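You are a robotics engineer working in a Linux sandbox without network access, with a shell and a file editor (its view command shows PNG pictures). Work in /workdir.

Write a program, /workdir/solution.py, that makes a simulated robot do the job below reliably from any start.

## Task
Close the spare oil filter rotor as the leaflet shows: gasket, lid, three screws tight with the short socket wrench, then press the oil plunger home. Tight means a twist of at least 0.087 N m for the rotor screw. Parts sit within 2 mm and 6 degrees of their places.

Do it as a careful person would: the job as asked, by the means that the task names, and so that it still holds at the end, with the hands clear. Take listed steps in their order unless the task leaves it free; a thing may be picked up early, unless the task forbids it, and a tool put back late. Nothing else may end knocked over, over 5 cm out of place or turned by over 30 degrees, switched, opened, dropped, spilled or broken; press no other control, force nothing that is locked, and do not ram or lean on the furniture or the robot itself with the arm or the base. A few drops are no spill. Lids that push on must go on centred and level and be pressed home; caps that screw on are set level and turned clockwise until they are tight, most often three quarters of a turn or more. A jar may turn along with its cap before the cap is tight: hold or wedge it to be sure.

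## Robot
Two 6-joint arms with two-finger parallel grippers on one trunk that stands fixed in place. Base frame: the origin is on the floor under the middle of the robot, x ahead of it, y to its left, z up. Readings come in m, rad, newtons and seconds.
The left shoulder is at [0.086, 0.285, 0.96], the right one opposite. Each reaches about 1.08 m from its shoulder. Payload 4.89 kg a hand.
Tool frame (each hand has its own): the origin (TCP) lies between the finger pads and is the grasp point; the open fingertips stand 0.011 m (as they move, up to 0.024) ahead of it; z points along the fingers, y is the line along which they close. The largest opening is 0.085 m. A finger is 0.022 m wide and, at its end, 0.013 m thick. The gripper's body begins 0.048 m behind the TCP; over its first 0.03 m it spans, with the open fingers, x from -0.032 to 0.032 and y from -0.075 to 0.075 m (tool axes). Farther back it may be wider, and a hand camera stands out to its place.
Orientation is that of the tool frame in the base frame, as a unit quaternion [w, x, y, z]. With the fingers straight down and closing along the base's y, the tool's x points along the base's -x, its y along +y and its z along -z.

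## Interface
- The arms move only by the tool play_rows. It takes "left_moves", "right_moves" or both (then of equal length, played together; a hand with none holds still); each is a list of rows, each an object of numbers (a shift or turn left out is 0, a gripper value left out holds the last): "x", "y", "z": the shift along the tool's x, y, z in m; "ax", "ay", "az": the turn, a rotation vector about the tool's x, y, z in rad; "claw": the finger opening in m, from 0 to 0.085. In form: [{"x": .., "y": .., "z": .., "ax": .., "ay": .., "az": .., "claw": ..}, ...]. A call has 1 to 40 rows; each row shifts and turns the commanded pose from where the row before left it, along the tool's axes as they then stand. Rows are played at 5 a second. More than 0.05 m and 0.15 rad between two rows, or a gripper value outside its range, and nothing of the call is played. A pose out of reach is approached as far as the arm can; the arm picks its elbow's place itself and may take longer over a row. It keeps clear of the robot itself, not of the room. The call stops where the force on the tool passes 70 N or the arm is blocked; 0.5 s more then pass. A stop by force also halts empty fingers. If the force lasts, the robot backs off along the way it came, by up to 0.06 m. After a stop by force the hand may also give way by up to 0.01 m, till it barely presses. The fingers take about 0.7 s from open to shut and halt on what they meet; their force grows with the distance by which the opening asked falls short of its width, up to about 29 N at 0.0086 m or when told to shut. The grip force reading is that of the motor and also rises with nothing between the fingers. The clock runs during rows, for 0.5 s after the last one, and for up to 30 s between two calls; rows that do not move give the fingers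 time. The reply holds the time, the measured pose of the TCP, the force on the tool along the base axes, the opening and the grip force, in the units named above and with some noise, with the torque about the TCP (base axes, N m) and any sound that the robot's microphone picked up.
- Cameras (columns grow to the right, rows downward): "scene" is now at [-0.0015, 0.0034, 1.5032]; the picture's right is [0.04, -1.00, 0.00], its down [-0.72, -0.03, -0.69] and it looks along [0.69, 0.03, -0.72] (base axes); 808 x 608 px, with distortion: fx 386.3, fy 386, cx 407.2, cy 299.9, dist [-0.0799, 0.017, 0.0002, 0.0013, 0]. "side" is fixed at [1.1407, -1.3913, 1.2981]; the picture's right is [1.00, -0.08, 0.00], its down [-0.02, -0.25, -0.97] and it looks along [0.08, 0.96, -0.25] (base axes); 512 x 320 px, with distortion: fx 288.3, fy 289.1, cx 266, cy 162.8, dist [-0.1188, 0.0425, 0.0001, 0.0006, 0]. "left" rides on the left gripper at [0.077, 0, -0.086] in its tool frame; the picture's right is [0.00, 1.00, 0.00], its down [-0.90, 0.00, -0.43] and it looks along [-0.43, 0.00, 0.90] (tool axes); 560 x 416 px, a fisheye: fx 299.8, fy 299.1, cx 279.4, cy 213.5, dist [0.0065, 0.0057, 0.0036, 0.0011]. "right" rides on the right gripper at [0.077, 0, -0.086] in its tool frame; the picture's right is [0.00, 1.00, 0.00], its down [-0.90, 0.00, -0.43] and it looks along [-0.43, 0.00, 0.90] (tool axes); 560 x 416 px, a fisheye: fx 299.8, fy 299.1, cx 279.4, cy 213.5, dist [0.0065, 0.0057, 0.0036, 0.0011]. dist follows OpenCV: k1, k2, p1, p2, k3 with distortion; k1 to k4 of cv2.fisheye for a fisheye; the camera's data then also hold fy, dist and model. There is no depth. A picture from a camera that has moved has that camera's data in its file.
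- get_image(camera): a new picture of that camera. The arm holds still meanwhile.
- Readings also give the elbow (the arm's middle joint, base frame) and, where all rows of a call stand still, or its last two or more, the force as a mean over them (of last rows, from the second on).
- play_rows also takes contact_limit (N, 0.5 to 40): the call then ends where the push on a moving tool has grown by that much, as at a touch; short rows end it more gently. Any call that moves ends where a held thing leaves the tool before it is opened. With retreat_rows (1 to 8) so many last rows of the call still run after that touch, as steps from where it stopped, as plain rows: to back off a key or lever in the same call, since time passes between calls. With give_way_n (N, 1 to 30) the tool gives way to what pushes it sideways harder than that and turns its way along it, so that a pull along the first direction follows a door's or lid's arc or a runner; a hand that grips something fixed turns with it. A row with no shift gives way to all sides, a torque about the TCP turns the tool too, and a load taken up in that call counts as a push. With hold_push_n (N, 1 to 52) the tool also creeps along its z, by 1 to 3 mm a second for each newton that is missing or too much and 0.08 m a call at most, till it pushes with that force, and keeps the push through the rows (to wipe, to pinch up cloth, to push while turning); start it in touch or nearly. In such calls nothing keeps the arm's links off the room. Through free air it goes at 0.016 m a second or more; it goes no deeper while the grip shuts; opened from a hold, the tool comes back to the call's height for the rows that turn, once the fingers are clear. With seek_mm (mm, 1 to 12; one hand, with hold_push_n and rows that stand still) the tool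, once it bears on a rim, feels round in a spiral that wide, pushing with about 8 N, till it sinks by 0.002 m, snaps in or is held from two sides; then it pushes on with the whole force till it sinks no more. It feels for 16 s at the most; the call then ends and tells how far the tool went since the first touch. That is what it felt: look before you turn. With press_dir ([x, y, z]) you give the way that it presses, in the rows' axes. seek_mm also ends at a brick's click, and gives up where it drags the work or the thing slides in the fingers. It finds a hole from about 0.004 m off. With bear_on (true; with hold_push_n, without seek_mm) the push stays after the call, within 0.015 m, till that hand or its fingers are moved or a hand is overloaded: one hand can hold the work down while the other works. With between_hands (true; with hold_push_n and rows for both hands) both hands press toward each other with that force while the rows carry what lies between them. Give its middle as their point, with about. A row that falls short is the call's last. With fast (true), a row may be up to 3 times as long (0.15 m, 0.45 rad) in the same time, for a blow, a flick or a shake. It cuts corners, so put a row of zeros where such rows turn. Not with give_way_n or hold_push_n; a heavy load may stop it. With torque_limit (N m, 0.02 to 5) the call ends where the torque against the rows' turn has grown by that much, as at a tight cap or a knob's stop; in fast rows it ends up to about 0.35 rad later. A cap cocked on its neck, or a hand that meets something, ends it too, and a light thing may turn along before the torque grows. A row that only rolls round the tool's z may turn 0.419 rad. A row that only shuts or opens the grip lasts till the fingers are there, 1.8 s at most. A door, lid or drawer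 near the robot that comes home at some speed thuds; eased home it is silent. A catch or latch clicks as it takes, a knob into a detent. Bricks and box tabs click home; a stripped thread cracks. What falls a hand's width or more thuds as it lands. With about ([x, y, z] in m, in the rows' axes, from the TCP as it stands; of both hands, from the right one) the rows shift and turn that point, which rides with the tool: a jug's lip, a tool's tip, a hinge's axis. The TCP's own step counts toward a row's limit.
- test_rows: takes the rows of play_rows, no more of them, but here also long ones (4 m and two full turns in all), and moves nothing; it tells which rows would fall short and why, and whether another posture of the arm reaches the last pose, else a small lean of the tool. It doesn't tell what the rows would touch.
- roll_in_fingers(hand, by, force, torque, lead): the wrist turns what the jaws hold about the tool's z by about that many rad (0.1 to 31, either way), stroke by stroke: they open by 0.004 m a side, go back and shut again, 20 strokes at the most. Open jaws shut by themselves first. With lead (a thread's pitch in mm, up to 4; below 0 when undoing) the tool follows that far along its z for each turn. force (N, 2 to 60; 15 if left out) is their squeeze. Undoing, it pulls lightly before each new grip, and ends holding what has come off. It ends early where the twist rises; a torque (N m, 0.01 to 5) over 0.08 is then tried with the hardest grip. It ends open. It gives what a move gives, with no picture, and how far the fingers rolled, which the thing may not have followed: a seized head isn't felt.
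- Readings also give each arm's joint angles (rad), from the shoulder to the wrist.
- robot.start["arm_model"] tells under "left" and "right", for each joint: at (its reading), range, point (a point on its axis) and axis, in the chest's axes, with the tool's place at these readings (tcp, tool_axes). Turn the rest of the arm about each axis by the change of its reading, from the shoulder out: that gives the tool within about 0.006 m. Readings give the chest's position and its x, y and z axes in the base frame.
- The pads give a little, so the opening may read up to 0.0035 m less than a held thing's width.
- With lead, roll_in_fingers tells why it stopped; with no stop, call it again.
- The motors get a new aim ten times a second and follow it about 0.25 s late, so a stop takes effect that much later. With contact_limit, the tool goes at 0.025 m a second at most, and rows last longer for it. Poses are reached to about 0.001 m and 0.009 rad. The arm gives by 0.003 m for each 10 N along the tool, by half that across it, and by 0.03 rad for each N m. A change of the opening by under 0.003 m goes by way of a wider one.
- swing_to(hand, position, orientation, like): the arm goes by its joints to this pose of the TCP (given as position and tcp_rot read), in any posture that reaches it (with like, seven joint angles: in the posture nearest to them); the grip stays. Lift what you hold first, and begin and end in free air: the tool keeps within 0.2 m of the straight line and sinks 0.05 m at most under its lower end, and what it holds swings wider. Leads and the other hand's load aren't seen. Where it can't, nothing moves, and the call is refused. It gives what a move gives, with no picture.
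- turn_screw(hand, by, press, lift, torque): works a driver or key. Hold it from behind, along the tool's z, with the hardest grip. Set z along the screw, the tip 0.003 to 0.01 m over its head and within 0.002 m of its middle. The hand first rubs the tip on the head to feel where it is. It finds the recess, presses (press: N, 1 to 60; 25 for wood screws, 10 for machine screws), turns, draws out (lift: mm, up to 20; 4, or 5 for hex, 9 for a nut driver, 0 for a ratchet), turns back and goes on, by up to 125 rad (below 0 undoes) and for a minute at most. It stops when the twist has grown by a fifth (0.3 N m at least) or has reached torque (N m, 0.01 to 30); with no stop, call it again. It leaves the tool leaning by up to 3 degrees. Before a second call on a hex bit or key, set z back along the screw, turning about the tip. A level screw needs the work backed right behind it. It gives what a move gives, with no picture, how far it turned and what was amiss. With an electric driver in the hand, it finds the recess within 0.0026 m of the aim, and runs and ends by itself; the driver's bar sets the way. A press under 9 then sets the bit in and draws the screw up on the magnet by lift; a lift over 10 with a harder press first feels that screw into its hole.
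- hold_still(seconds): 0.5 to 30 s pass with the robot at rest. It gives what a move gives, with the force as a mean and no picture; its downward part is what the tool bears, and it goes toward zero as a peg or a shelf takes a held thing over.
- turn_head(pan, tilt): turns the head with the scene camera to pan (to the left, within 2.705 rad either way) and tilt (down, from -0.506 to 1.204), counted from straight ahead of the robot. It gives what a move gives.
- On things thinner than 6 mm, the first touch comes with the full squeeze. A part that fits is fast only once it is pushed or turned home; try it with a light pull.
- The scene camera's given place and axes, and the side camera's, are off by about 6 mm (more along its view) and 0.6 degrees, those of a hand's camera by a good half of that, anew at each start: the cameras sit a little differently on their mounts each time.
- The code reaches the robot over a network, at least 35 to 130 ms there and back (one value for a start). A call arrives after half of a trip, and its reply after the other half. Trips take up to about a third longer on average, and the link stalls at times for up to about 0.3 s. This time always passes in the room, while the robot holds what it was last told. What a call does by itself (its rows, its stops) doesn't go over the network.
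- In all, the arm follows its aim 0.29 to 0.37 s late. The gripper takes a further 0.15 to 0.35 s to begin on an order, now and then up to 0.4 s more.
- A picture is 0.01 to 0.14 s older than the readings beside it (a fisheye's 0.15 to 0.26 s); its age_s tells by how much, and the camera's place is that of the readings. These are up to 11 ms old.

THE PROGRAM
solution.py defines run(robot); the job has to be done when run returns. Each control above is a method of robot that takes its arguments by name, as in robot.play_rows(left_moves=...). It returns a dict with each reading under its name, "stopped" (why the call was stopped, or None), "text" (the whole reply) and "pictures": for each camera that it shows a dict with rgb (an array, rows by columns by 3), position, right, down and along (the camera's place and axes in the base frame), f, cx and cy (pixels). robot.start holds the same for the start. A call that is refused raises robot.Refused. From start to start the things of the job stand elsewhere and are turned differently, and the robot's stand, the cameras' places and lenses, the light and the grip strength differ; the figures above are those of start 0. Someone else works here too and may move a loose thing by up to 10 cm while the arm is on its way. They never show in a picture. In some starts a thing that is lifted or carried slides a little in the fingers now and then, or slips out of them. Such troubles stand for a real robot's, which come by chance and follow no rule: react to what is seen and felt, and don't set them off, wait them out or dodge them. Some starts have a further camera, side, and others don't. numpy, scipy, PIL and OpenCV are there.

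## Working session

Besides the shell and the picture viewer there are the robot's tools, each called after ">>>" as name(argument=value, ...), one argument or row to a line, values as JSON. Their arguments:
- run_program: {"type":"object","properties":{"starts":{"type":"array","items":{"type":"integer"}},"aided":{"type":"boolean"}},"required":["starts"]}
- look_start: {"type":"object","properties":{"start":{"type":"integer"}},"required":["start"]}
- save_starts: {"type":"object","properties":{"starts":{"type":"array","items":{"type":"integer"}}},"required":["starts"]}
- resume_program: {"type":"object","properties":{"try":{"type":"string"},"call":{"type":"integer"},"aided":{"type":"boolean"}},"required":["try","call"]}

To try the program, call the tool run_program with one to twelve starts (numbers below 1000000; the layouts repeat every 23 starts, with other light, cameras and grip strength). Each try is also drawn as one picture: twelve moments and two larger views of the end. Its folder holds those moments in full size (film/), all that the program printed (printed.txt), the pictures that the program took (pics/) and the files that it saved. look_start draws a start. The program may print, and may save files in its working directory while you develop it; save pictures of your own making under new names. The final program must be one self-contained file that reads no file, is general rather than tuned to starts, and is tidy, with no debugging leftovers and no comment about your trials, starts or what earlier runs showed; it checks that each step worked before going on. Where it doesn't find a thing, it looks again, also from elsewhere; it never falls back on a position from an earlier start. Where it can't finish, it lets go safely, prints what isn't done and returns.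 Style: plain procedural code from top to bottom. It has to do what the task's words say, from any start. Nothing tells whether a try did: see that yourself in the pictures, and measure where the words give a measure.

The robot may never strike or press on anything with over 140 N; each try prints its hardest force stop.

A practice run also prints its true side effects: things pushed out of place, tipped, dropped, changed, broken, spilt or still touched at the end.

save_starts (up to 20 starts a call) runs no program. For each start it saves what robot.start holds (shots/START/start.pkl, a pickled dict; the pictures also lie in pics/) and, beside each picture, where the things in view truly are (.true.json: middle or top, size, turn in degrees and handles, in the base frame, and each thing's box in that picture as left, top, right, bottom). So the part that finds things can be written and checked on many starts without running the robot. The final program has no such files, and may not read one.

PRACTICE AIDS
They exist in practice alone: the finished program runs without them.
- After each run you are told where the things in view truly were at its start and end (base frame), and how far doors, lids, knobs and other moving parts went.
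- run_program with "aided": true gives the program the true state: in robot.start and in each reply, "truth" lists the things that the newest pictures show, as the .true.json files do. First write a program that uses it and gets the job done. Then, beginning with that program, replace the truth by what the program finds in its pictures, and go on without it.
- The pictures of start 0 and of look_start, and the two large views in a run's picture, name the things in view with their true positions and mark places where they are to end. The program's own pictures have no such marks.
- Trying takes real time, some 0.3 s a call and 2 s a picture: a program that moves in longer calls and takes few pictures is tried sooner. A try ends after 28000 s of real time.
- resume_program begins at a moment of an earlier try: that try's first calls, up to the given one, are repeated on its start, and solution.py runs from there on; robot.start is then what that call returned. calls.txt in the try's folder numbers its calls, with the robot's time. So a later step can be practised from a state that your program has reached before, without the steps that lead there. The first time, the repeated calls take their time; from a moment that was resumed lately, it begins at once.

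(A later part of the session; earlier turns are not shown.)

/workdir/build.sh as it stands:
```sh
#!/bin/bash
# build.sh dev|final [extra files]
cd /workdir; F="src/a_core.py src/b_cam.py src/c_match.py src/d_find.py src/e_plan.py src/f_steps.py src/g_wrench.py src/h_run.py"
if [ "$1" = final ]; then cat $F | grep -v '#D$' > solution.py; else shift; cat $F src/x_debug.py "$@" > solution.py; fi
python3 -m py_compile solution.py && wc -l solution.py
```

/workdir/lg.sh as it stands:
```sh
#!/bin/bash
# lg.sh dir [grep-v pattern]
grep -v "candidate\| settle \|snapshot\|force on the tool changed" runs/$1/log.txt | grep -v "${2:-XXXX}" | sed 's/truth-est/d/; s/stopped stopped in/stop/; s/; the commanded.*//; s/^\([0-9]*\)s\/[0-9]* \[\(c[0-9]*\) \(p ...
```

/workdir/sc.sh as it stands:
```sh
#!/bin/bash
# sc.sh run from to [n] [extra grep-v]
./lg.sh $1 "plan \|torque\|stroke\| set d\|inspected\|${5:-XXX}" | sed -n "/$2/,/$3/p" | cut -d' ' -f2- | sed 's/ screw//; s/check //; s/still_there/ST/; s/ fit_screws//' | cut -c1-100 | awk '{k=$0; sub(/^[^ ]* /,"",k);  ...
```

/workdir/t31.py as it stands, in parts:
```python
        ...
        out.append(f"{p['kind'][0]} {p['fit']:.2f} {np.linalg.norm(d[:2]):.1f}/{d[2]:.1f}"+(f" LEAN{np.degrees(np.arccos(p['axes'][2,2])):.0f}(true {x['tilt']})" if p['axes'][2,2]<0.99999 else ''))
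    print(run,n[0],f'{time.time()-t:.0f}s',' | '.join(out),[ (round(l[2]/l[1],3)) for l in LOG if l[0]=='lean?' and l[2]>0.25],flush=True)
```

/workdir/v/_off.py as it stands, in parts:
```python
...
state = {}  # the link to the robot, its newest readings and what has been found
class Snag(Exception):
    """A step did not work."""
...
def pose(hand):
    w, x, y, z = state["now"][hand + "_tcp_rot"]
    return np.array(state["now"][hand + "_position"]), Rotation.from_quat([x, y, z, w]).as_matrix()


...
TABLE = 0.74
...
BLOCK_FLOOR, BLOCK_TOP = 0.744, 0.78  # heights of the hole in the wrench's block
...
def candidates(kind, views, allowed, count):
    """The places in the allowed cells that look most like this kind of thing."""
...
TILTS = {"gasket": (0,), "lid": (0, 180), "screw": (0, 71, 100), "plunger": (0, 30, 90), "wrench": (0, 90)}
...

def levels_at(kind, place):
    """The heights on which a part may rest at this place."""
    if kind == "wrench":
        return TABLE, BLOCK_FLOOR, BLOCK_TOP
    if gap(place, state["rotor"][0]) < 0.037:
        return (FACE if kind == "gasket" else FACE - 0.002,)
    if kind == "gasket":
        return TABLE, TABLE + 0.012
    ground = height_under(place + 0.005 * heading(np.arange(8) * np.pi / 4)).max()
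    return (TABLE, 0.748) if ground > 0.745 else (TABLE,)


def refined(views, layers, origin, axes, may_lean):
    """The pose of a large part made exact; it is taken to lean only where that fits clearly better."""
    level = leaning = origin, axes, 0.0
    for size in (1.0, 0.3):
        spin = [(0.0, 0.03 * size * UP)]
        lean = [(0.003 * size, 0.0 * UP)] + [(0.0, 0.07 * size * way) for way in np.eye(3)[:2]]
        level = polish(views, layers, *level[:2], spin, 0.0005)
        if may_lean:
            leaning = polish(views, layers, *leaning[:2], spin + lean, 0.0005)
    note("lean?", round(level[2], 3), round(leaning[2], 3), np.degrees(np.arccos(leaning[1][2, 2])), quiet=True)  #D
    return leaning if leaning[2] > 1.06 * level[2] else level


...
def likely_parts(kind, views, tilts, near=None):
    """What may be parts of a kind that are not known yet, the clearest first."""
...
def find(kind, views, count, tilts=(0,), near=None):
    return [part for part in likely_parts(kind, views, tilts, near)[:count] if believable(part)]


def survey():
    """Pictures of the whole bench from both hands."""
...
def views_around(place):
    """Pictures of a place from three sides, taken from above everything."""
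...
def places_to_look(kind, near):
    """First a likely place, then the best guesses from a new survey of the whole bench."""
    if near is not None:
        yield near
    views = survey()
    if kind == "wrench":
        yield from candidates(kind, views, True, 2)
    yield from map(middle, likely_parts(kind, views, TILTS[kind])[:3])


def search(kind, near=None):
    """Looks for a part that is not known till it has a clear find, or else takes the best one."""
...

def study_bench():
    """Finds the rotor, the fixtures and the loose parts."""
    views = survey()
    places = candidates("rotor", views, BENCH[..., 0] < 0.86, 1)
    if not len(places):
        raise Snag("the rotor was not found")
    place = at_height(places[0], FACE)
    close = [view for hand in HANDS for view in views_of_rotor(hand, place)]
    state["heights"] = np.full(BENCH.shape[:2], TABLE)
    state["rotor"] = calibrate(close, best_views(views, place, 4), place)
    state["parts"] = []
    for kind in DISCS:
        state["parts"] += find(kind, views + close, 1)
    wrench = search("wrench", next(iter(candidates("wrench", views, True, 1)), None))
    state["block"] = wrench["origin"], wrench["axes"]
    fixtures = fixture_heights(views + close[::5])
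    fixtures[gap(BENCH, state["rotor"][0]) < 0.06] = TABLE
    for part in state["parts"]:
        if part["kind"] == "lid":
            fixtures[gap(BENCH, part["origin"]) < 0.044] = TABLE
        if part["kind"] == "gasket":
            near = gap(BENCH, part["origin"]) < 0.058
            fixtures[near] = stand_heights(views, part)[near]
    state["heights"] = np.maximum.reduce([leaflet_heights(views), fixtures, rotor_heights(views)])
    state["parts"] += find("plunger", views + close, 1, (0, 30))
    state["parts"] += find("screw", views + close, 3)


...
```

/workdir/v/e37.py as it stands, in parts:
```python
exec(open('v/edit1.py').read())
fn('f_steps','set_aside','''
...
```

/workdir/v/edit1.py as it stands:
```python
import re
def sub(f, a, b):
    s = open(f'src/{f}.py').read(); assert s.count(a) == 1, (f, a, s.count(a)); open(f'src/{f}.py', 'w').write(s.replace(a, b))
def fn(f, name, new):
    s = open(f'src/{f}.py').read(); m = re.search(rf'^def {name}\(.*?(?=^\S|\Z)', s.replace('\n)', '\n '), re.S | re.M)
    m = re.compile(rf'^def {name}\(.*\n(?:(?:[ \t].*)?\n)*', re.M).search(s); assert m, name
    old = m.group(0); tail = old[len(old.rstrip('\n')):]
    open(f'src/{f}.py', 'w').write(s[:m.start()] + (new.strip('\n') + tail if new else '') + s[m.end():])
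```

```bash
cd /workdir; for r in 029_start29 029_start34 028_start56; do grep -v settle runs/$r/log.txt | grep -i "wrench\|study\|rotor" | head -5 | cut -c1-220; done; cat > v/e38.py <<'E'
exec(open('v/edit1.py').read())
sub('d_find','''    return leaning if leaning[2] > 1.06 * level[2] else level
''','''    return max(level, (*leaning[:2], leaning[2] / 1.06), key=lambda pose: pose[2])
''')
sub('d_find','''def levels_at(kind, place):
    """The heights on which a part may rest at this place."""
    if kind == "wrench":
        return TABLE, BLOCK_FLOOR, BLOCK_TOP
''','''def levels_at(kind, place, tilt):
    """The heights on which a part may rest at this place."""
    if kind == "wrench":
        return (TABLE,) if tilt else (BLOCK_FLOOR, BLOCK_TOP)
''')
sub('d_find','levels_at(kind, place):\n            poses','levels_at(kind, place, tilt):\n            poses')
sub('d_find','np.degrees(np.arccos(leaning[1][2, 2]))','round(leaning[1][2, 2], 4)')
E
python3 v/e38.py
sed -i "s/,\[ (round(l\[2\]\/l\[1\],3)) for l in LOG if l\[0\]=='lean?' and l\[2\]>0.25\],flush=True)/,[(l[2].round(3).tolist(),round(l[3],2),round(l[4],2)) for l in LOG if l[0]=='candidate' and l[1]=='wrench'][:2],flush=True)/" t31.py
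(timeout 575 python3 t31.py 029_start29 028_start56 > v/m1.txt 2>&1 & timeout 575 python3 t31.py 029_start34 028_start47 > v/m2.txt 2>&1; wait); cat v/m1.txt v/m2.txt
```

```text
75s/161 [c49 p21] candidate wrench [0.7996,-0.181,0.744] 1.0 0.3264 True
75s/168 [c49 p21] done study_bench
488s/785 [c292 p81] plan wrench right room 7.0 tool [-0.01,-1.0,0.0] [0.0,0.0,-1.0]
495s/794 [c295 p82] still_there wrench [0.45,0.15] 0.38
495s/794 [c295 p82] check wrench before truth-est [-0.36,0.94,0.0] tilt 0 yaw 0.0 89.4 [0.8,-0.18,0.807]
74s/154 [c49 p21] candidate wrench [0.7991,-0.1301,0.744] 1.0 0.2903 True
74s/161 [c49 p21] done study_bench
587s/890 [c353 p81] plan wrench right room 7.0 tool [-0.01,-1.0,0.0] [0.0,0.0,-1.0]
593s/895 [c356 p82] still_there wrench [1.05,0.77] 0.35
593s/895 [c356 p82] check wrench before truth-est [-0.05,-0.36,0.0] tilt 0 yaw 0.0 89.4 [0.8,-0.13,0.807]
74s/185 [c49 p21] candidate wrench [0.8006,-0.0809,0.744] 1.0 0.305 True
74s/197 [c49 p21] done study_bench
74s/197 [c49 p21] rotor [0.7358,0.1193,0.792] 0.0857 [('g', 0.48), ('l', 0.63), ('w', 0.31), ('p', 0.67), ('s', 0.6), ('s', 0.54), ('s', 0.45)]
105s/233 [c64 p22] rotor [0.7358,0.1193,0.792] 0.0857 [('l', 0.63), ('w', 0.31), ('p', 0.67), ('s', 0.6), ('s', 0.54), ('s', 0.45)]
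029_start29 21 12s g 0.36 0.7/0.2 | l 0.67 0.6/0.2 | w 0.34 1.1/0.0 | p 0.61 1.1/0.2 LEAN30(true 29) | s 0.65 1.0/0.1 | s 0.64 0.7/0.1 | s 0.58 0.7/0.1 [([0.8, -0.181, 0.744], np.float64(1.0), 0.34)]
028_start56 21 15s g 0.45 1.1/0.2 | l 0.61 1.1/0.2 | w 0.31 1.0/0.0 | p 0.58 0.7/0.0 | s 0.60 1.5/0.1 | s 0.54 1.6/0.1 | s 0.45 1.2/0.1 [([0.8, -0.081, 0.744], np.float64(1.0), 0.31)]
029_start34 21 13s g 0.38 1.1/0.2 | l 0.55 1.7/0.2 | w 0.29 1.0/0.0 | p 0.55 1.8/0.0 | s 0.59 1.3/0.1 | s 0.57 1.3/0.1 | s 0.56 0.9/0.1 [([0.799, -0.13, 0.744], np.float64(1.0), 0.29)]
028_start47 21 13s g 0.44 1.3/0.2 | l 0.71 1.5/0.2 | w 0.36 1.2/0.0 | p 0.59 1.5/0.0 | s 0.65 1.2/0.1 | s 0.62 1.8/0.1 | s 0.53 1.4/0.1 [([0.85, -0.129, 0.744], np.float64(1.0), 0.36)]
```

```bash
cd /workdir; cat > v/e39.py <<'E'
exec(open('v/edit1.py').read())
sub('d_find','''    wrench = search("wrench", next(iter(candidates("wrench", views, True, 1)), None))
    state["block"] = wrench["origin"], wrench["axes"]
''','''    state["parts"].append(wrench_in_block(views))
    state["block"] = state["parts"][-1]["origin"], state["parts"][-1]["axes"]
''')
sub('d_find','''def study_bench():''','''def wrench_in_block(views):
    for place in candidates("wrench", views, True, 3):
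        for wrench in find("wrench", views_around(place), 1, near=place):
            return wrench
    raise Snag("the wrench was not found")


def study_bench():''')
sub('d_find','''    views = survey()
    if kind == "wrench":
        yield from candidates(kind, views, True, 2)
    yield from map(middle, likely_parts(kind, views, TILTS[kind])[:3])
''','''    yield from map(middle, likely_parts(kind, survey(), TILTS[kind])[:3])
''')
E
python3 v/e39.py; python3 t31.py 029_start29 | cut -c1-200; ./build.sh dev
```

```text
029_start29 21 15s g 0.36 0.7/0.2 | l 0.67 0.6/0.2 | w 0.34 1.1/0.0 | p 0.61 1.1/0.2 LEAN30(true 29) | s 0.65 1.0/0.1 | s 0.64 0.7/0.1 | s 0.58 0.7/0.1 [([0.8, -0.181, 0.744], np.float64(1.0), 0.34)]
1772 solution.py
```

>>> run_program(
  starts=[56,58,61,68,47,62],
  aided=true,
)

```text
start 56: the program ran to its end; ended at 1367 s after 695 calls; force stops 0; side effects: none; picture: runs/030_start56/film.png
truly, at the start (base frame, m): rotor gasket middle [0.675, 0.28, 0.753], turned -65.0 degrees; rotor lid middle [0.716, 0.402, 0.752], turned -34.0 degrees; rotor screw middle [0.702, -0.069, 0.748], turned 112.0 degrees; rotor screw middle [0.809, 0.116, 0.748], turned -30.0 degrees; rotor screw middle [0.773, 0.017, 0.748], turned -67.0 degrees; oil plunger middle [0.733, 0.034, 0.751], turned -7.0 degrees; short socket wrench middle [0.8, -0.08, 0.807], turned 0.0 degrees; clogged air filter middle [0.79, -0.305, 0.775], turned -90.0 degrees; wing nut middle [0.735, -0.47, 0.851], turned -90.0 degrees; air cleaner cover middle [0.735, -0.47, 0.814], turned -90.0 degrees; oil filter leaflet middle [0.976, 0.12, 0.873], turned -90.0 degrees
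truly, at the end (base frame, m): rotor gasket middle [0.735, 0.12, 0.793], turned 149.0 degrees; rotor lid middle [0.735, 0.12, 0.8], turned -90.0 degrees; rotor screw middle [0.721, 0.144, 0.796], turned -71.0 degrees; rotor screw middle [0.763, 0.12, 0.796], turned -57.0 degrees; rotor screw middle [0.721, 0.096, 0.796], turned -58.0 degrees; oil plunger middle [0.733, 0.034, 0.751], turned -7.0 degrees; wing nut middle [0.735, -0.47, 0.851], turned -90.0 degrees; air cleaner cover middle [0.735, -0.47, 0.814], turned -90.0 degrees; clogged air filter middle [0.79, -0.305, 0.775], turned -90.0 degrees; red scrap tray middle [0.735, -0.655, 0.756], turned -90.0 degrees; short socket wrench middle [0.738, -0.029, 0.803], turned -55.0 degrees; oil filter leaflet middle [0.976, 0.12, 0.873], turned -90.0 degrees; air cleaner leaflet middle [0.976, -0.47, 0.873], turned -90.0 degrees
QUIT time
4 snags

start 58: the program ran to its end; ended at 1351 s after 794 calls; force stops 0; side effects: of screw2 on the floor; picture: runs/030_start58/film.png
truly, at the start (base frame, m): rotor gasket middle [0.725, 0.23, 0.753], turned -65.0 degrees; rotor lid middle [0.841, 0.279, 0.752], turned -152.0 degrees; rotor screw middle [0.764, -0.111, 0.748], turned -30.0 degrees; rotor screw middle [0.847, -0.02, 0.748], turned 158.0 degrees; rotor screw middle [0.673, 0.118, 0.748], turned -49.0 degrees; oil plunger middle [0.887, 0.01, 0.751], turned 5.0 degrees; short socket wrench middle [0.85, -0.13, 0.807], turned 0.0 degrees; clogged air filter middle [0.84, -0.355, 0.775], turned -90.0 degrees
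truly, at the end (base frame, m): rotor gasket middle [0.785, 0.07, 0.793], turned 31.0 degrees; rotor lid middle [0.785, 0.07, 0.8], turned 149.0 degrees; rotor screw middle [0.771, 0.094, 0.8], turned -30.0 degrees; rotor screw middle [0.813, 0.07, 0.8], turned -76.0 degrees; oil plunger middle [0.887, 0.01, 0.751], turned 5.0 degrees; oil filter leaflet middle [1.026, 0.035, 0.873], turned -90.0 degrees; short socket wrench middle [0.85, -0.13, 0.807], turned 0.0 degrees; wing nut middle [0.785, -0.52, 0.851], turned -90.0 degrees; air cleaner cover middle [0.785, -0.52, 0.814], turned -90.0 degrees; clogged air filter middle [0.84, -0.355, 0.775], turned -90.0 degrees; red scrap tray middle [0.785, -0.705, 0.756], turned -90.0 degrees; air cleaner leaflet middle [1.026, -0.52, 0.873], turned -90.0 degrees
QUIT time
2 snags

start 61: the program ran to its end; ended at 880 s after 433 calls; force stops 0; side effects: none; picture: runs/030_start61/film.png
truly, at the start (base frame, m): rotor gasket middle [0.675, 0.08, 0.753], turned -65.0 degrees; rotor lid middle [0.872, 0.12, 0.752], turned -151.0 degrees; rotor screw middle [0.714, -0.241, 0.748], turned -7.0 degrees; rotor screw middle [0.717, -0.201, 0.748], turned 92.0 degrees; rotor screw middle [0.655, -0.146, 0.748], turned -146.0 degrees; oil plunger middle [0.643, -0.383, 0.751], turned -159.0 degrees; short socket wrench middle [0.8, -0.28, 0.807], turned 0.0 degrees; clogged air filter middle [0.79, -0.505, 0.775], turned -90.0 degrees; wing nut middle [0.735, -0.67, 0.851], turned -90.0 degrees; oil filter leaflet middle [0.944, -0.171, 0.873], turned -88.0 degrees; air cleaner cover middle [0.735, -0.67, 0.814], turned -90.0 degrees
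truly, at the end (base frame, m): rotor gasket middle [0.735, -0.081, 0.793], turned 31.0 degrees; rotor lid middle [0.735, -0.08, 0.8], turned 150.0 degrees; rotor screw middle [0.763, -0.08, 0.796], turned -43.0 degrees; rotor screw middle [0.721, -0.056, 0.796], turned 40.0 degrees; rotor screw middle [0.721, -0.104, 0.796], turned 166.0 degrees; oil plunger middle [0.735, -0.08, 0.813], turned -129.0 degrees; short socket wrench middle [0.8, -0.28, 0.807], turned 4.0 degrees; clogged air filter middle [0.79, -0.505, 0.775], turned -90.0 degrees; wing nut middle [0.735, -0.67, 0.851], turned -90.0 degrees; air cleaner cover middle [0.735, -0.67, 0.814], turned -90.0 degrees; oil filter leaflet middle [0.944, -0.171, 0.873], turned -88.0 degrees
The rotor is closed.
1 snags

start 68: the program ran to its end; ended at 1067 s after 549 calls; force stops 0; side effects: none; picture: runs/030_start68/film.png
truly, at the start (base frame, m): rotor gasket middle [0.675, 0.08, 0.753], turned -65.0 degrees; rotor lid middle [0.795, 0.156, 0.752], turned -167.0 degrees; rotor screw middle [0.623, -0.083, 0.748], turned 29.0 degrees; rotor screw middle [0.752, -0.209, 0.748], turned -142.0 degrees; rotor screw middle [0.769, -0.382, 0.748], turned -166.0 degrees; oil plunger middle [0.647, -0.359, 0.751], turned 21.0 degrees; short socket wrench middle [0.8, -0.28, 0.807], turned 0.0 degrees; clogged air filter middle [0.79, -0.505, 0.775], turned -90.0 degrees; wing nut middle [0.735, -0.67, 0.851], turned -90.0 degrees
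truly, at the end (base frame, m): rotor gasket middle [0.735, -0.079, 0.793], turned 30.0 degrees; rotor lid middle [0.735, -0.08, 0.8], turned 149.0 degrees; rotor screw middle [0.763, -0.08, 0.796], turned -41.0 degrees; rotor screw middle [0.721, -0.104, 0.796], turned -55.0 degrees; rotor screw middle [0.721, -0.056, 0.796], turned 135.0 degrees; oil plunger middle [0.735, -0.08, 0.813], turned 21.0 degrees; short socket wrench middle [0.8, -0.28, 0.807], turned 2.0 degrees; clogged air filter middle [0.79, -0.505, 0.775], turned -90.0 degrees; wing nut middle [0.735, -0.67, 0.851], turned -90.0 degrees; air cleaner cover middle [0.735, -0.67, 0.814], turned -90.0 degrees
The rotor is closed.
2 snags

start 47: the program ran to its end; ended at 1243 s after 609 calls; force stops 0; side effects: none; picture: runs/030_start47/film.png
truly, at the start (base frame, m): rotor gasket middle [0.725, 0.23, 0.753], turned -65.0 degrees; rotor lid middle [0.837, 0.197, 0.752], turned 107.0 degrees; rotor screw middle [0.722, -0.229, 0.748], turned -81.0 degrees; rotor screw middle [0.674, 0.038, 0.748], turned 143.0 degrees; rotor screw middle [0.674, 0.155, 0.748], turned -30.0 degrees; oil plunger middle [0.802, -0.216, 0.751], turned -108.0 degrees; short socket wrench middle [0.85, -0.13, 0.807], turned 0.0 degrees
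truly, at the end (base frame, m): rotor gasket middle [0.785, 0.07, 0.793], turned 149.0 degrees; rotor lid middle [0.785, 0.07, 0.8], turned 149.0 degrees; rotor screw middle [0.813, 0.07, 0.796], turned -161.0 degrees; rotor screw middle [0.771, 0.094, 0.796], turned 24.0 degrees; rotor screw middle [0.771, 0.046, 0.796], turned -50.0 degrees; oil plunger middle [0.785, 0.07, 0.813], turned -77.0 degrees; wing nut middle [0.785, -0.52, 0.851], turned -90.0 degrees; air cleaner cover middle [0.785, -0.52, 0.814], turned -90.0 degrees; clogged air filter middle [0.84, -0.355, 0.775], turned -90.0 degrees; short socket wrench middle [0.849, -0.13, 0.807], turned 5.0 degrees; red scrap tray middle [0.785, -0.705, 0.756], turned -90.0 degrees; air cleaner leaflet middle [1.026, -0.52, 0.873], turned -90.0 degrees
The rotor is closed.
3 snags

start 62: the program ran to its end; ended at 800 s after 390 calls; force stops 0; side effects: none; picture: runs/030_start62/film.png
truly, at the start (base frame, m): rotor gasket middle [0.725, 0.28, 0.753], turned -65.0 degrees; rotor lid middle [0.832, 0.26, 0.752], turned -173.0 degrees; oil plunger middle [0.847, 0.178, 0.751], turned 48.0 degrees; short socket wrench middle [0.85, -0.08, 0.807], turned 0.0 degrees
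truly, at the end (base frame, m): rotor gasket middle [0.785, 0.121, 0.793], turned 151.0 degrees; rotor lid middle [0.786, 0.12, 0.8], turned 150.0 degrees; rotor screw middle [0.771, 0.144, 0.796], turned 58.0 degrees; rotor screw middle [0.813, 0.12, 0.796], turned -101.0 degrees; rotor screw middle [0.771, 0.096, 0.796], turned -173.0 degrees; oil plunger middle [0.786, 0.12, 0.813], turned 3.0 degrees; wing nut middle [0.785, -0.47, 0.851], turned -90.0 degrees; air cleaner cover middle [0.785, -0.47, 0.814], turned -90.0 degrees; clogged air filter middle [0.84, -0.305, 0.775], turned -90.0 degrees; red scrap tray middle [0.785, -0.655, 0.756], turned -90.0 degrees; air cleaner leaflet middle [1.026, -0.47, 0.873], turned -90.0 degrees; short socket wrench middle [0.85, -0.081, 0.807], turned 7.0 degrees
The rotor is closed.
1 snags
```

```bash
cd /workdir; ./sc.sh 030_start58 "done fit_lid" "XXXX" 150
```

```text
c89p27 done fit_lid
c93p28 ST [-0.13,0.03] 0.64
c93p28 before d [-0.94,-1.13,0.15] tilt 0 yaw -49.0 0.0 [0.673,0.118,0.748]
c98p28 shut 9.3 [-0.02,0.18,0.2]
c102p28 shut 8.0 [-0.03,0.27,-0.1]
c110p28 touch [0.0,0.0] [0.34,-0.63,1.6]
c113p29 in hole? [-0.42,-0.04] 0.66 0.8
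c113p29 set d [-0.53,-0.5,0.15] tilt 0 yaw -76.0 0.0 [0.813,0.07,0.8]
c113p29 done
c117p30 ST [0.17,-0.19] 0.58
c117p30 before d [-0.13,-0.4,0.15] tilt 0 yaw -30.0 0.0 [0.764,-0.111,0.748]
c123p30 shut 9.4 [0.13,0.5,-0.3]
c128p30 shut 8.0 [-0.07,-0.19,0.6]
c134p30 touch [0.0,0.0] [0.7,-1.36,0.4]
c137p31 in hole? [-0.72,0.07] 0.61 0.75
c137p31 set d [-0.57,-0.8,0.15] tilt 0 yaw -30.0 0.0 [0.771,0.094,0.8]
c137p31 done
c141p32 ST [0.22,0.2] 0.61
c141p32 before d [-0.53,-0.91,0.15] tilt 0 yaw 158.0 0.0 [0.847,-0.02,0.748]
c148p32 shut 7.9 [-0.15,0.88,0.1]
c155p32 touch [0.0,0.0] [0.71,-0.5,6.2]
c158p32 sound ['heard: thud']
c159p32 stop row 2 (left hand): the held thing left the tool
c159p32 sound ['heard: thud']
c159p32 SNAG stopped in row 2 (left hand): the held thing left the tool
c174p35 in hole? [-2.92,-0.55] 0.21 1.19
c242p61 search [0.8439,0.1018,0.7424] [0.0,-0.95,0.33] 0.3079 False
c242p61 found d [-30.87,-24.39,55.08] tilt 0 yaw -76.0 0.0 [0.813,0.07,0.8]
c245p62 ST [2.04,-3.53] 0.25
c245p62 before d [-30.87,-24.39,55.08] tilt 0 yaw -76.0 0.0 [0.813,0.07,0.8]
c314p88 search [0.8441,0.0358,0.7424] [0.0,-0.95,0.33] 0.3267 False
c314p88 found d [-31.15,41.64,55.08] tilt 0 yaw -76.0 0.0 [0.813,0.07,0.8]
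c317p89 ST [0.9,2.22] 0.28
c317p89 before d [-31.23,39.16,55.08] tilt 0 yaw -76.0 4.6 [0.813,0.07,0.8]
c319p89 blocked [0.07,0.18,6.8]
c370p109 search [0.7866,0.1277,0.7504] [-0.95,0.0,0.33] 0.3123 False
c370p109 found d [-8.15,-33.66,47.08] tilt 0 yaw -30.0 -90.0 [0.771,0.094,0.8]
c373p110 ST [3.84,4.48] 0.15
c373p110 before d [-8.15,-33.66,47.08] tilt 0 yaw -30.0 -90.0 [0.771,0.094,0.8]
c442p136 search [0.8519,-0.5725,0.7469] [0.0,-0.98,-0.17] 0.3212 False
c442p136 found d [-38.87,650.24,54.47] tilt 0 yaw -76.0 0.0 [0.813,0.07,0.8]
c445p137 ST [0.6,2.35] 0.31
c445p137 before d [-38.63,649.36,54.47] tilt 0 yaw -76.0 6.9 [0.813,0.07,0.8]
c447p137 blocked [0.55,-1.09,10.58]
c516p163 search [0.844,0.033,0.7424] [0.0,0.95,0.33] 0.3026 False
c516p163 found d [-31.02,29.62,55.08] tilt 0 yaw -76.0 180.0 [0.813,0.07,0.8]
c519p164 ST [1.66,-4.22] 0.27
c519p164 before d [-31.02,29.62,55.08] tilt 0 yaw -76.0 180.0 [0.813,0.07,0.8]
c579p187 search [0.8519,-0.5722,0.7469] [0.0,-0.98,-0.17] 0.3163 False
c579p187 found d [-38.92,649.95,54.47] tilt 0 yaw -76.0 0.0 [0.813,0.07,0.8]
c582p188 ST [0.13,0.1] 0.36
c582p188 before d [-38.69,649.88,54.47] tilt 0 yaw -76.0 6.9 [0.813,0.07,0.8]
c584p188 blocked [-0.01,1.03,10.68]
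c653p214 search [0.8278,0.1286,0.7424] [-0.95,0.0,0.33] 0.307 False
c653p214 found d [-7.34,-58.6,55.08] tilt 0 yaw -76.0 -90.0 [0.813,0.07,0.8]
c656p215 ST [-3.23,0.54] 0.25
c656p215 before d [-7.34,-58.6,55.08] tilt 0 yaw -76.0 -90.0 [0.813,0.07,0.8]
c716p238 search [0.7604,0.1286,0.7424] [-0.95,0.0,0.33] 0.3054 False
c716p238 found d [18.05,-34.55,55.08] tilt 0 yaw -30.0 -90.0 [0.771,0.094,0.8]
c719p239 ST [3.77,0.51] 0.28
c719p239 before d [18.05,-34.55,55.08] tilt 0 yaw -30.0 -90.0 [0.771,0.094,0.8]
c779p262 search [0.8439,0.0564,0.7424] [0.0,-0.95,0.33] 0.3091 False
c779p262 found d [-30.95,20.99,55.08] tilt 0 yaw -76.0 0.0 [0.813,0.07,0.8]
c779p262 SNAG the could not be picked up
c793p265 in hole? [-0.01,-2.53] 0.22 1.17
c795p265 QUIT time
c795p265 end
```

```bash
cd /workdir; awk '/\[c137 /,/\[c174 /' runs/030_start58/log.txt | grep -v candidate | cut -c1-260; sed -n '150,160p' runs/030_start58/calls.txt | cut -c1-300
```

```text
226s/276 [c137 p31] in hole? [-0.72,0.07] 0.61 0.75
226s/276 [c137 p31] check screw set truth-est [-0.57,-0.8,0.15] tilt 0 yaw -30.0 0.0 [0.771,0.094,0.8]
226s/276 [c137 p31] screw done
226s/279 [c137 p31] plan screw left fit room 10.3 tool [-0.87,0.5,0.0] [0.0,0.0,-1.0]
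235s/287 [c141 p32] still_there screw [0.22,0.2] 0.61
235s/287 [c141 p32] check screw before truth-est [-0.53,-0.91,0.15] tilt 0 yaw 158.0 0.0 [0.847,-0.02,0.748]
243s/293 [c147 p32] settle 3 [-0.57,0.21,-0.4] [4.38,0.9,-1.62]
244s/294 [c148 p32] shut screw 7.9 [-0.15,0.88,0.1]
253s/302 [c154 p32] settle 2 [-0.13,-0.16,-0.1] [0.76,-1.85,2.7]
258s/307 [c155 p32] stopped stopped in row 19 (left hand): the force on the tool changed by as much as was asked; the commanded pose now l
258s/307 [c155 p32] touch screw [0.0,0.0] [0.71,-0.5,6.2]
264s/314 [c158 p32] sound ['heard: thud']
264s/315 [c159 p32] stopped stopped in row 2 (left hand): the held thing left the tool; the commanded pose is now the measured one
264s/315 [c159 p32] sound ['heard: thud']
264s/315 [c159 p32] SNAG fit_screws stopped in row 2 (left hand): the held thing left the tool; the commanded pose is now the 
286s/336 [c174 p35] in hole? [-2.92,-0.55] 0.21 1.19
150 248.8 s play_rows
151 250.1 s play_rows
152 251.3 s play_rows
153 252.2 s play_rows
154 253.2 s play_rows
155 257.6 s play_rows
156 258.7 s play_rows
157 260.2 s play_rows
158 263.5 s play_rows
159 264.5 s play_rows
160 266.1 s hold_still
```

```bash
cd /workdir; ./sc.sh 030_start56 "done fit_lid" "XXXX" 150 "in hole\| before d"
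```

```text
c88p27 done fit_lid
c92p28 ST [-0.18,0.21] 0.6
c92p28 before d [-1.16,0.97,0.15] tilt 0 yaw -30.0 0.0 [0.809,0.116,0.748]
c97p28 shut 9.4 [-0.44,0.77,0.2]
c100p28 shut 8.1 [0.1,-0.79,-0.2]
c107p28 touch [0.0,0.0] [-0.36,0.44,4.82]
c109p28 touch [0.25,-0.5] [0.9879,0.2277,0.8716]
c112p29 set d [-0.93,0.47,0.15] tilt 0 yaw 0.0 0.0 [0.763,0.12,0.8]
c112p29 done
c116p30 ST [-0.69,0.43] 0.6
c116p30 before d [-1.19,0.31,0.15] tilt 0 yaw -67.0 0.0 [0.773,0.017,0.748]
c121p30 shut 8.3 [0.04,0.5,0.25]
c126p30 touch [0.0,0.0] [-0.21,-0.98,4.63]
c128p30 touch [0.0,0.25] [-0.69,0.86,-0.21]
c131p31 set d [-0.96,0.78,0.15] tilt 0 yaw 1.0 0.0 [0.721,0.096,0.8]
c131p31 done
c135p32 ST [1.12,0.36] 0.41
c135p32 before d [-1.47,0.64,0.15] tilt 0 yaw 112.0 0.0 [0.702,-0.069,0.748]
c142p32 shut 8.2 [0.27,-0.26,0.5]
c144p32 stop row 8 (right hand): the held thing left the tool
c144p32 sound ['heard: thud']
c144p32 SNAG stopped in row 8 (right hand): the held thing left the tool
c177p41 search [0.7152,-0.0632,0.7424] [-0.87,-0.36,0.33] 0.5056 False
c177p41 found d [-0.3,0.05,-0.92] tilt 71 yaw -68.0 -67.5 [0.708,-0.066,0.744]
c180p42 ST [0.61,-0.34] 0.44
c180p42 before d [-0.44,0.39,-0.92] tilt 71 yaw -68.0 -58.3 [0.708,-0.066,0.744]
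c184p42 shut 10.0 [-0.23,-0.65,-0.2]
c190p42 set aside [0.7399,-0.0265,0.7424]
c199p45 search [0.7407,-0.0285,0.7424] [-0.67,0.67,0.33] 0.588 False
c199p45 found d [-1.42,0.26,-0.92] tilt 71 yaw -155.0 -135.0 [0.734,-0.023,0.744]
c202p46 ST [-0.15,0.49] 0.63
c202p46 before d [-1.17,0.11,-0.92] tilt 71 yaw -155.0 -139.6 [0.734,-0.023,0.744]
c206p46 shut 10.3 [-0.03,0.33,0.22]
c212p46 set aside [0.7412,-0.0201,0.7424]
c221p49 search [0.74,-0.0209,0.7424] [-0.87,-0.36,0.33] 0.6502 False
c221p49 found d [-1.15,0.71,-0.92] tilt 71 yaw -74.0 -67.5 [0.732,-0.023,0.744]
c224p50 ST [-0.09,0.42] 0.69
c224p50 before d [-1.15,0.37,-0.92] tilt 71 yaw -74.0 -62.9 [0.732,-0.023,0.744]
c230p50 shut 4.5 [-0.38,0.43,-0.4]
c237p52 inspect [-1.63,0.01,-0.31] 0.5893 0.44
c244p52 shut 8.3 [-0.11,0.29,-0.1]
c246p52 handed over 0.0083
c252p54 inspect [-0.47,-0.0,0.74] -0.1473 0.36
c258p54 touch [0.0,0.0] [-0.05,-0.68,6.07]
c260p54 touch [0.0,0.5] [-0.99,0.92,1.37]
c263p55 set d [-0.9,0.28,0.15] tilt 0 yaw -15.0 0.0 [0.721,0.144,0.8]
c263p55 done
c267p56 ST wrench [-0.9,0.46] 0.35
c267p56 wrench before d [-0.45,0.93,0.0] tilt 0 yaw 0.0 88.8 [0.8,-0.08,0.807]
c272p56 shut wrench 8.8 [0.06,-0.05,-0.2]
c279p58 inspect wrench [-0.29,-0.0,0.76] 0.2947 0.28
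c464p58 done tighten_screws
c474p61 mouth [0.18,0.16,36.0] 0.9591
c478p61 touch wrench [0.0,0.0] [0.19,-0.25,35.14]
c480p61 touch wrench [-0.5,0.5] [-1.01,0.55,35.04]
c484p61 touch wrench [0.25,0.75] [0.08,0.34,35.14]
c487p61 touch wrench [-0.75,-0.75] [-0.91,-1.05,34.84]
c491p61 touch wrench [1.25,0.0] [0.91,0.53,35.14]
c494p61 touch wrench [0.75,-1.0] [0.47,-0.54,35.25]
c496p61 touch wrench [0.0,1.25] [0.6,1.23,27.24]
c504p63 inspect wrench [-0.2,0.0,-0.2] -0.7367 0.24
c509p63 touch wrench [0.0,0.0] [-0.07,-0.01,35.24]
c512p63 touch wrench [0.75,-0.25] [1.04,0.39,35.23]
c515p63 touch wrench [0.0,-1.0] [0.24,-1.01,35.33]
c518p63 touch wrench [-0.5,0.75] [-0.08,0.59,35.34]
c521p63 touch wrench [-1.0,-0.25] [-0.57,-0.12,35.34]
c523p63 touch wrench [-1.25,0.75] [-1.15,0.49,35.33]
c525p63 touch wrench [1.0,-0.5] [1.25,-1.01,35.43]
c533p65 inspect wrench [4.6,-0.02,10.83] 2.5046 0.3
c540p65 touch wrench [0.0,0.0] [0.37,-0.74,35.22]
c542p65 touch wrench [-0.25,0.25] [-1.01,0.0,35.22]
c544p65 touch wrench [0.25,0.5] [0.67,0.56,35.32]
c546p65 touch wrench [-0.25,0.5] [-0.45,0.2,35.32]
c550p65 touch wrench [-0.25,1.25] [-0.23,1.19,35.22]
c553p65 touch wrench [-0.75,-1.0] [-0.3,-0.97,35.32]
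c556p65 touch wrench [1.25,-0.25] [1.39,0.39,35.32]
c557p65 SNAG put_wrench_back the wrench did not go into its hole
c566p65 set aside wrench [0.738,-0.028,0.74]
c575p68 lean? 0.254 0.0 1.0
c575p68 lean? 0.227 0.251 0.0693
c575p68 search wrench [0.7378,-0.029,0.744] [0.0,0.0,1.0] 0.2536 False
c575p68 wrench found d [0.23,0.05,-4.0] tilt 0 yaw -55.0 34.7 [0.738,-0.029,0.803]
c578p69 ST wrench [-1.29,-2.46] 0.41
c578p69 wrench before d [0.23,0.05,-4.0] tilt 0 yaw -55.0 34.7 [0.738,-0.029,0.803]
c588p72 lean? 0.25 0.0 1.0
c588p72 lean? 0.227 0.251 0.0693
c602p80 lean? 0.236 0.256 -0.0021
c602p80 lean? 0.187 0.206 -0.0698
c602p80 lean? 0.148 0.212 0.0694
c602p80 lean? 0.193 0.223 0.0
c602p80 lean? 0.315 0.349 0.0
c602p80 lean? 0.39 0.434 0.0
c602p80 lean? 0.236 0.256 -0.0021
c602p80 lean? 0.154 0.156 0.0
c602p80 lean? 0.154 0.181 0.0701
c602p80 lean? 0.176 0.179 0.0
c602p80 lean? 0.39 0.434 0.0
c611p83 lean? 0.482 0.492 0.0
c611p83 search wrench [0.6974,0.3549,0.7468] [0.01,-1.0,0.0] 0.2824 False
c611p83 wrench found d [40.05,-320.89,56.2] tilt 0 yaw -55.0 0.5 [0.738,-0.029,0.803]
c611p83 SNAG put_wrench_back the wrench is out of reach
c625p86 lean? 0.482 0.489 0.0
c639p94 lean? 0.235 0.257 -0.0006
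c639p94 lean? 0.19 0.208 -0.07
c639p94 lean? 0.146 0.208 0.0694
c639p94 lean? 0.175 0.215 0.0
c639p94 lean? 0.311 0.404 0.0
c639p94 lean? 0.359 0.428 0.0
c639p94 lean? 0.235 0.257 -0.0006
c639p94 lean? 0.154 0.157 0.0004
c639p94 lean? 0.152 0.179 0.0699
c639p94 lean? 0.177 0.187 0.0909
c639p94 lean? 0.266 0.327 0.0
c639p94 lean? 0.359 0.428 0.0
c648p97 lean? 0.456 0.467 0.0
c657p100 lean? 0.475 0.483 -0.0215
c666p103 lean? 0.22 0.229 -0.09
c666p103 search wrench [0.6974,0.355,0.7468] [0.01,-1.0,0.0] 0.2823 False
c666p103 wrench found d [40.06,-320.97,56.2] tilt 0 yaw -55.0 0.5 [0.738,-0.029,0.803]
c666p103 SNAG put_wrench_back the wrench is out of reach
c680p106 lean? 0.48 0.488 -0.0215
c694p114 lean? 0.233 0.246 -0.0021
c694p114 lean? 0.195 0.221 -0.112
c694p114 lean? 0.17 0.213 0.0
c694p114 lean? 0.296 0.404 0.0
c694p114 lean? 0.373 0.427 0.0
c694p114 lean? 0.233 0.246 -0.0021
c694p114 lean? 0.159 0.163 0.0
c694p114 lean? 0.156 0.184 0.0699
c694p114 lean? 0.181 0.187 0.0909
c694p114 lean? 0.277 0.325 0.0
c694p114 lean? 0.373 0.427 0.0
c696p114 QUIT time
c696p114 end
```

```bash
cd /workdir; sed -i 's/"candidate\\| settle/"lean?\\|candidate\\| settle/' lg.sh; for s in 47 68 61 62; do echo == $s; ./sc.sh 030_start$s "done study" "XXXX" 150 "in hole\| before d\|ST \|still_there\| set d\|laid\|in hand\|done" | grep -v "^c[0-9]*p[0-9]* shut [89]\.[0-9] \|shut gasket\|shut lid\|rotor"; done
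```

```text
== 47
== 68
== 61
== 62
```

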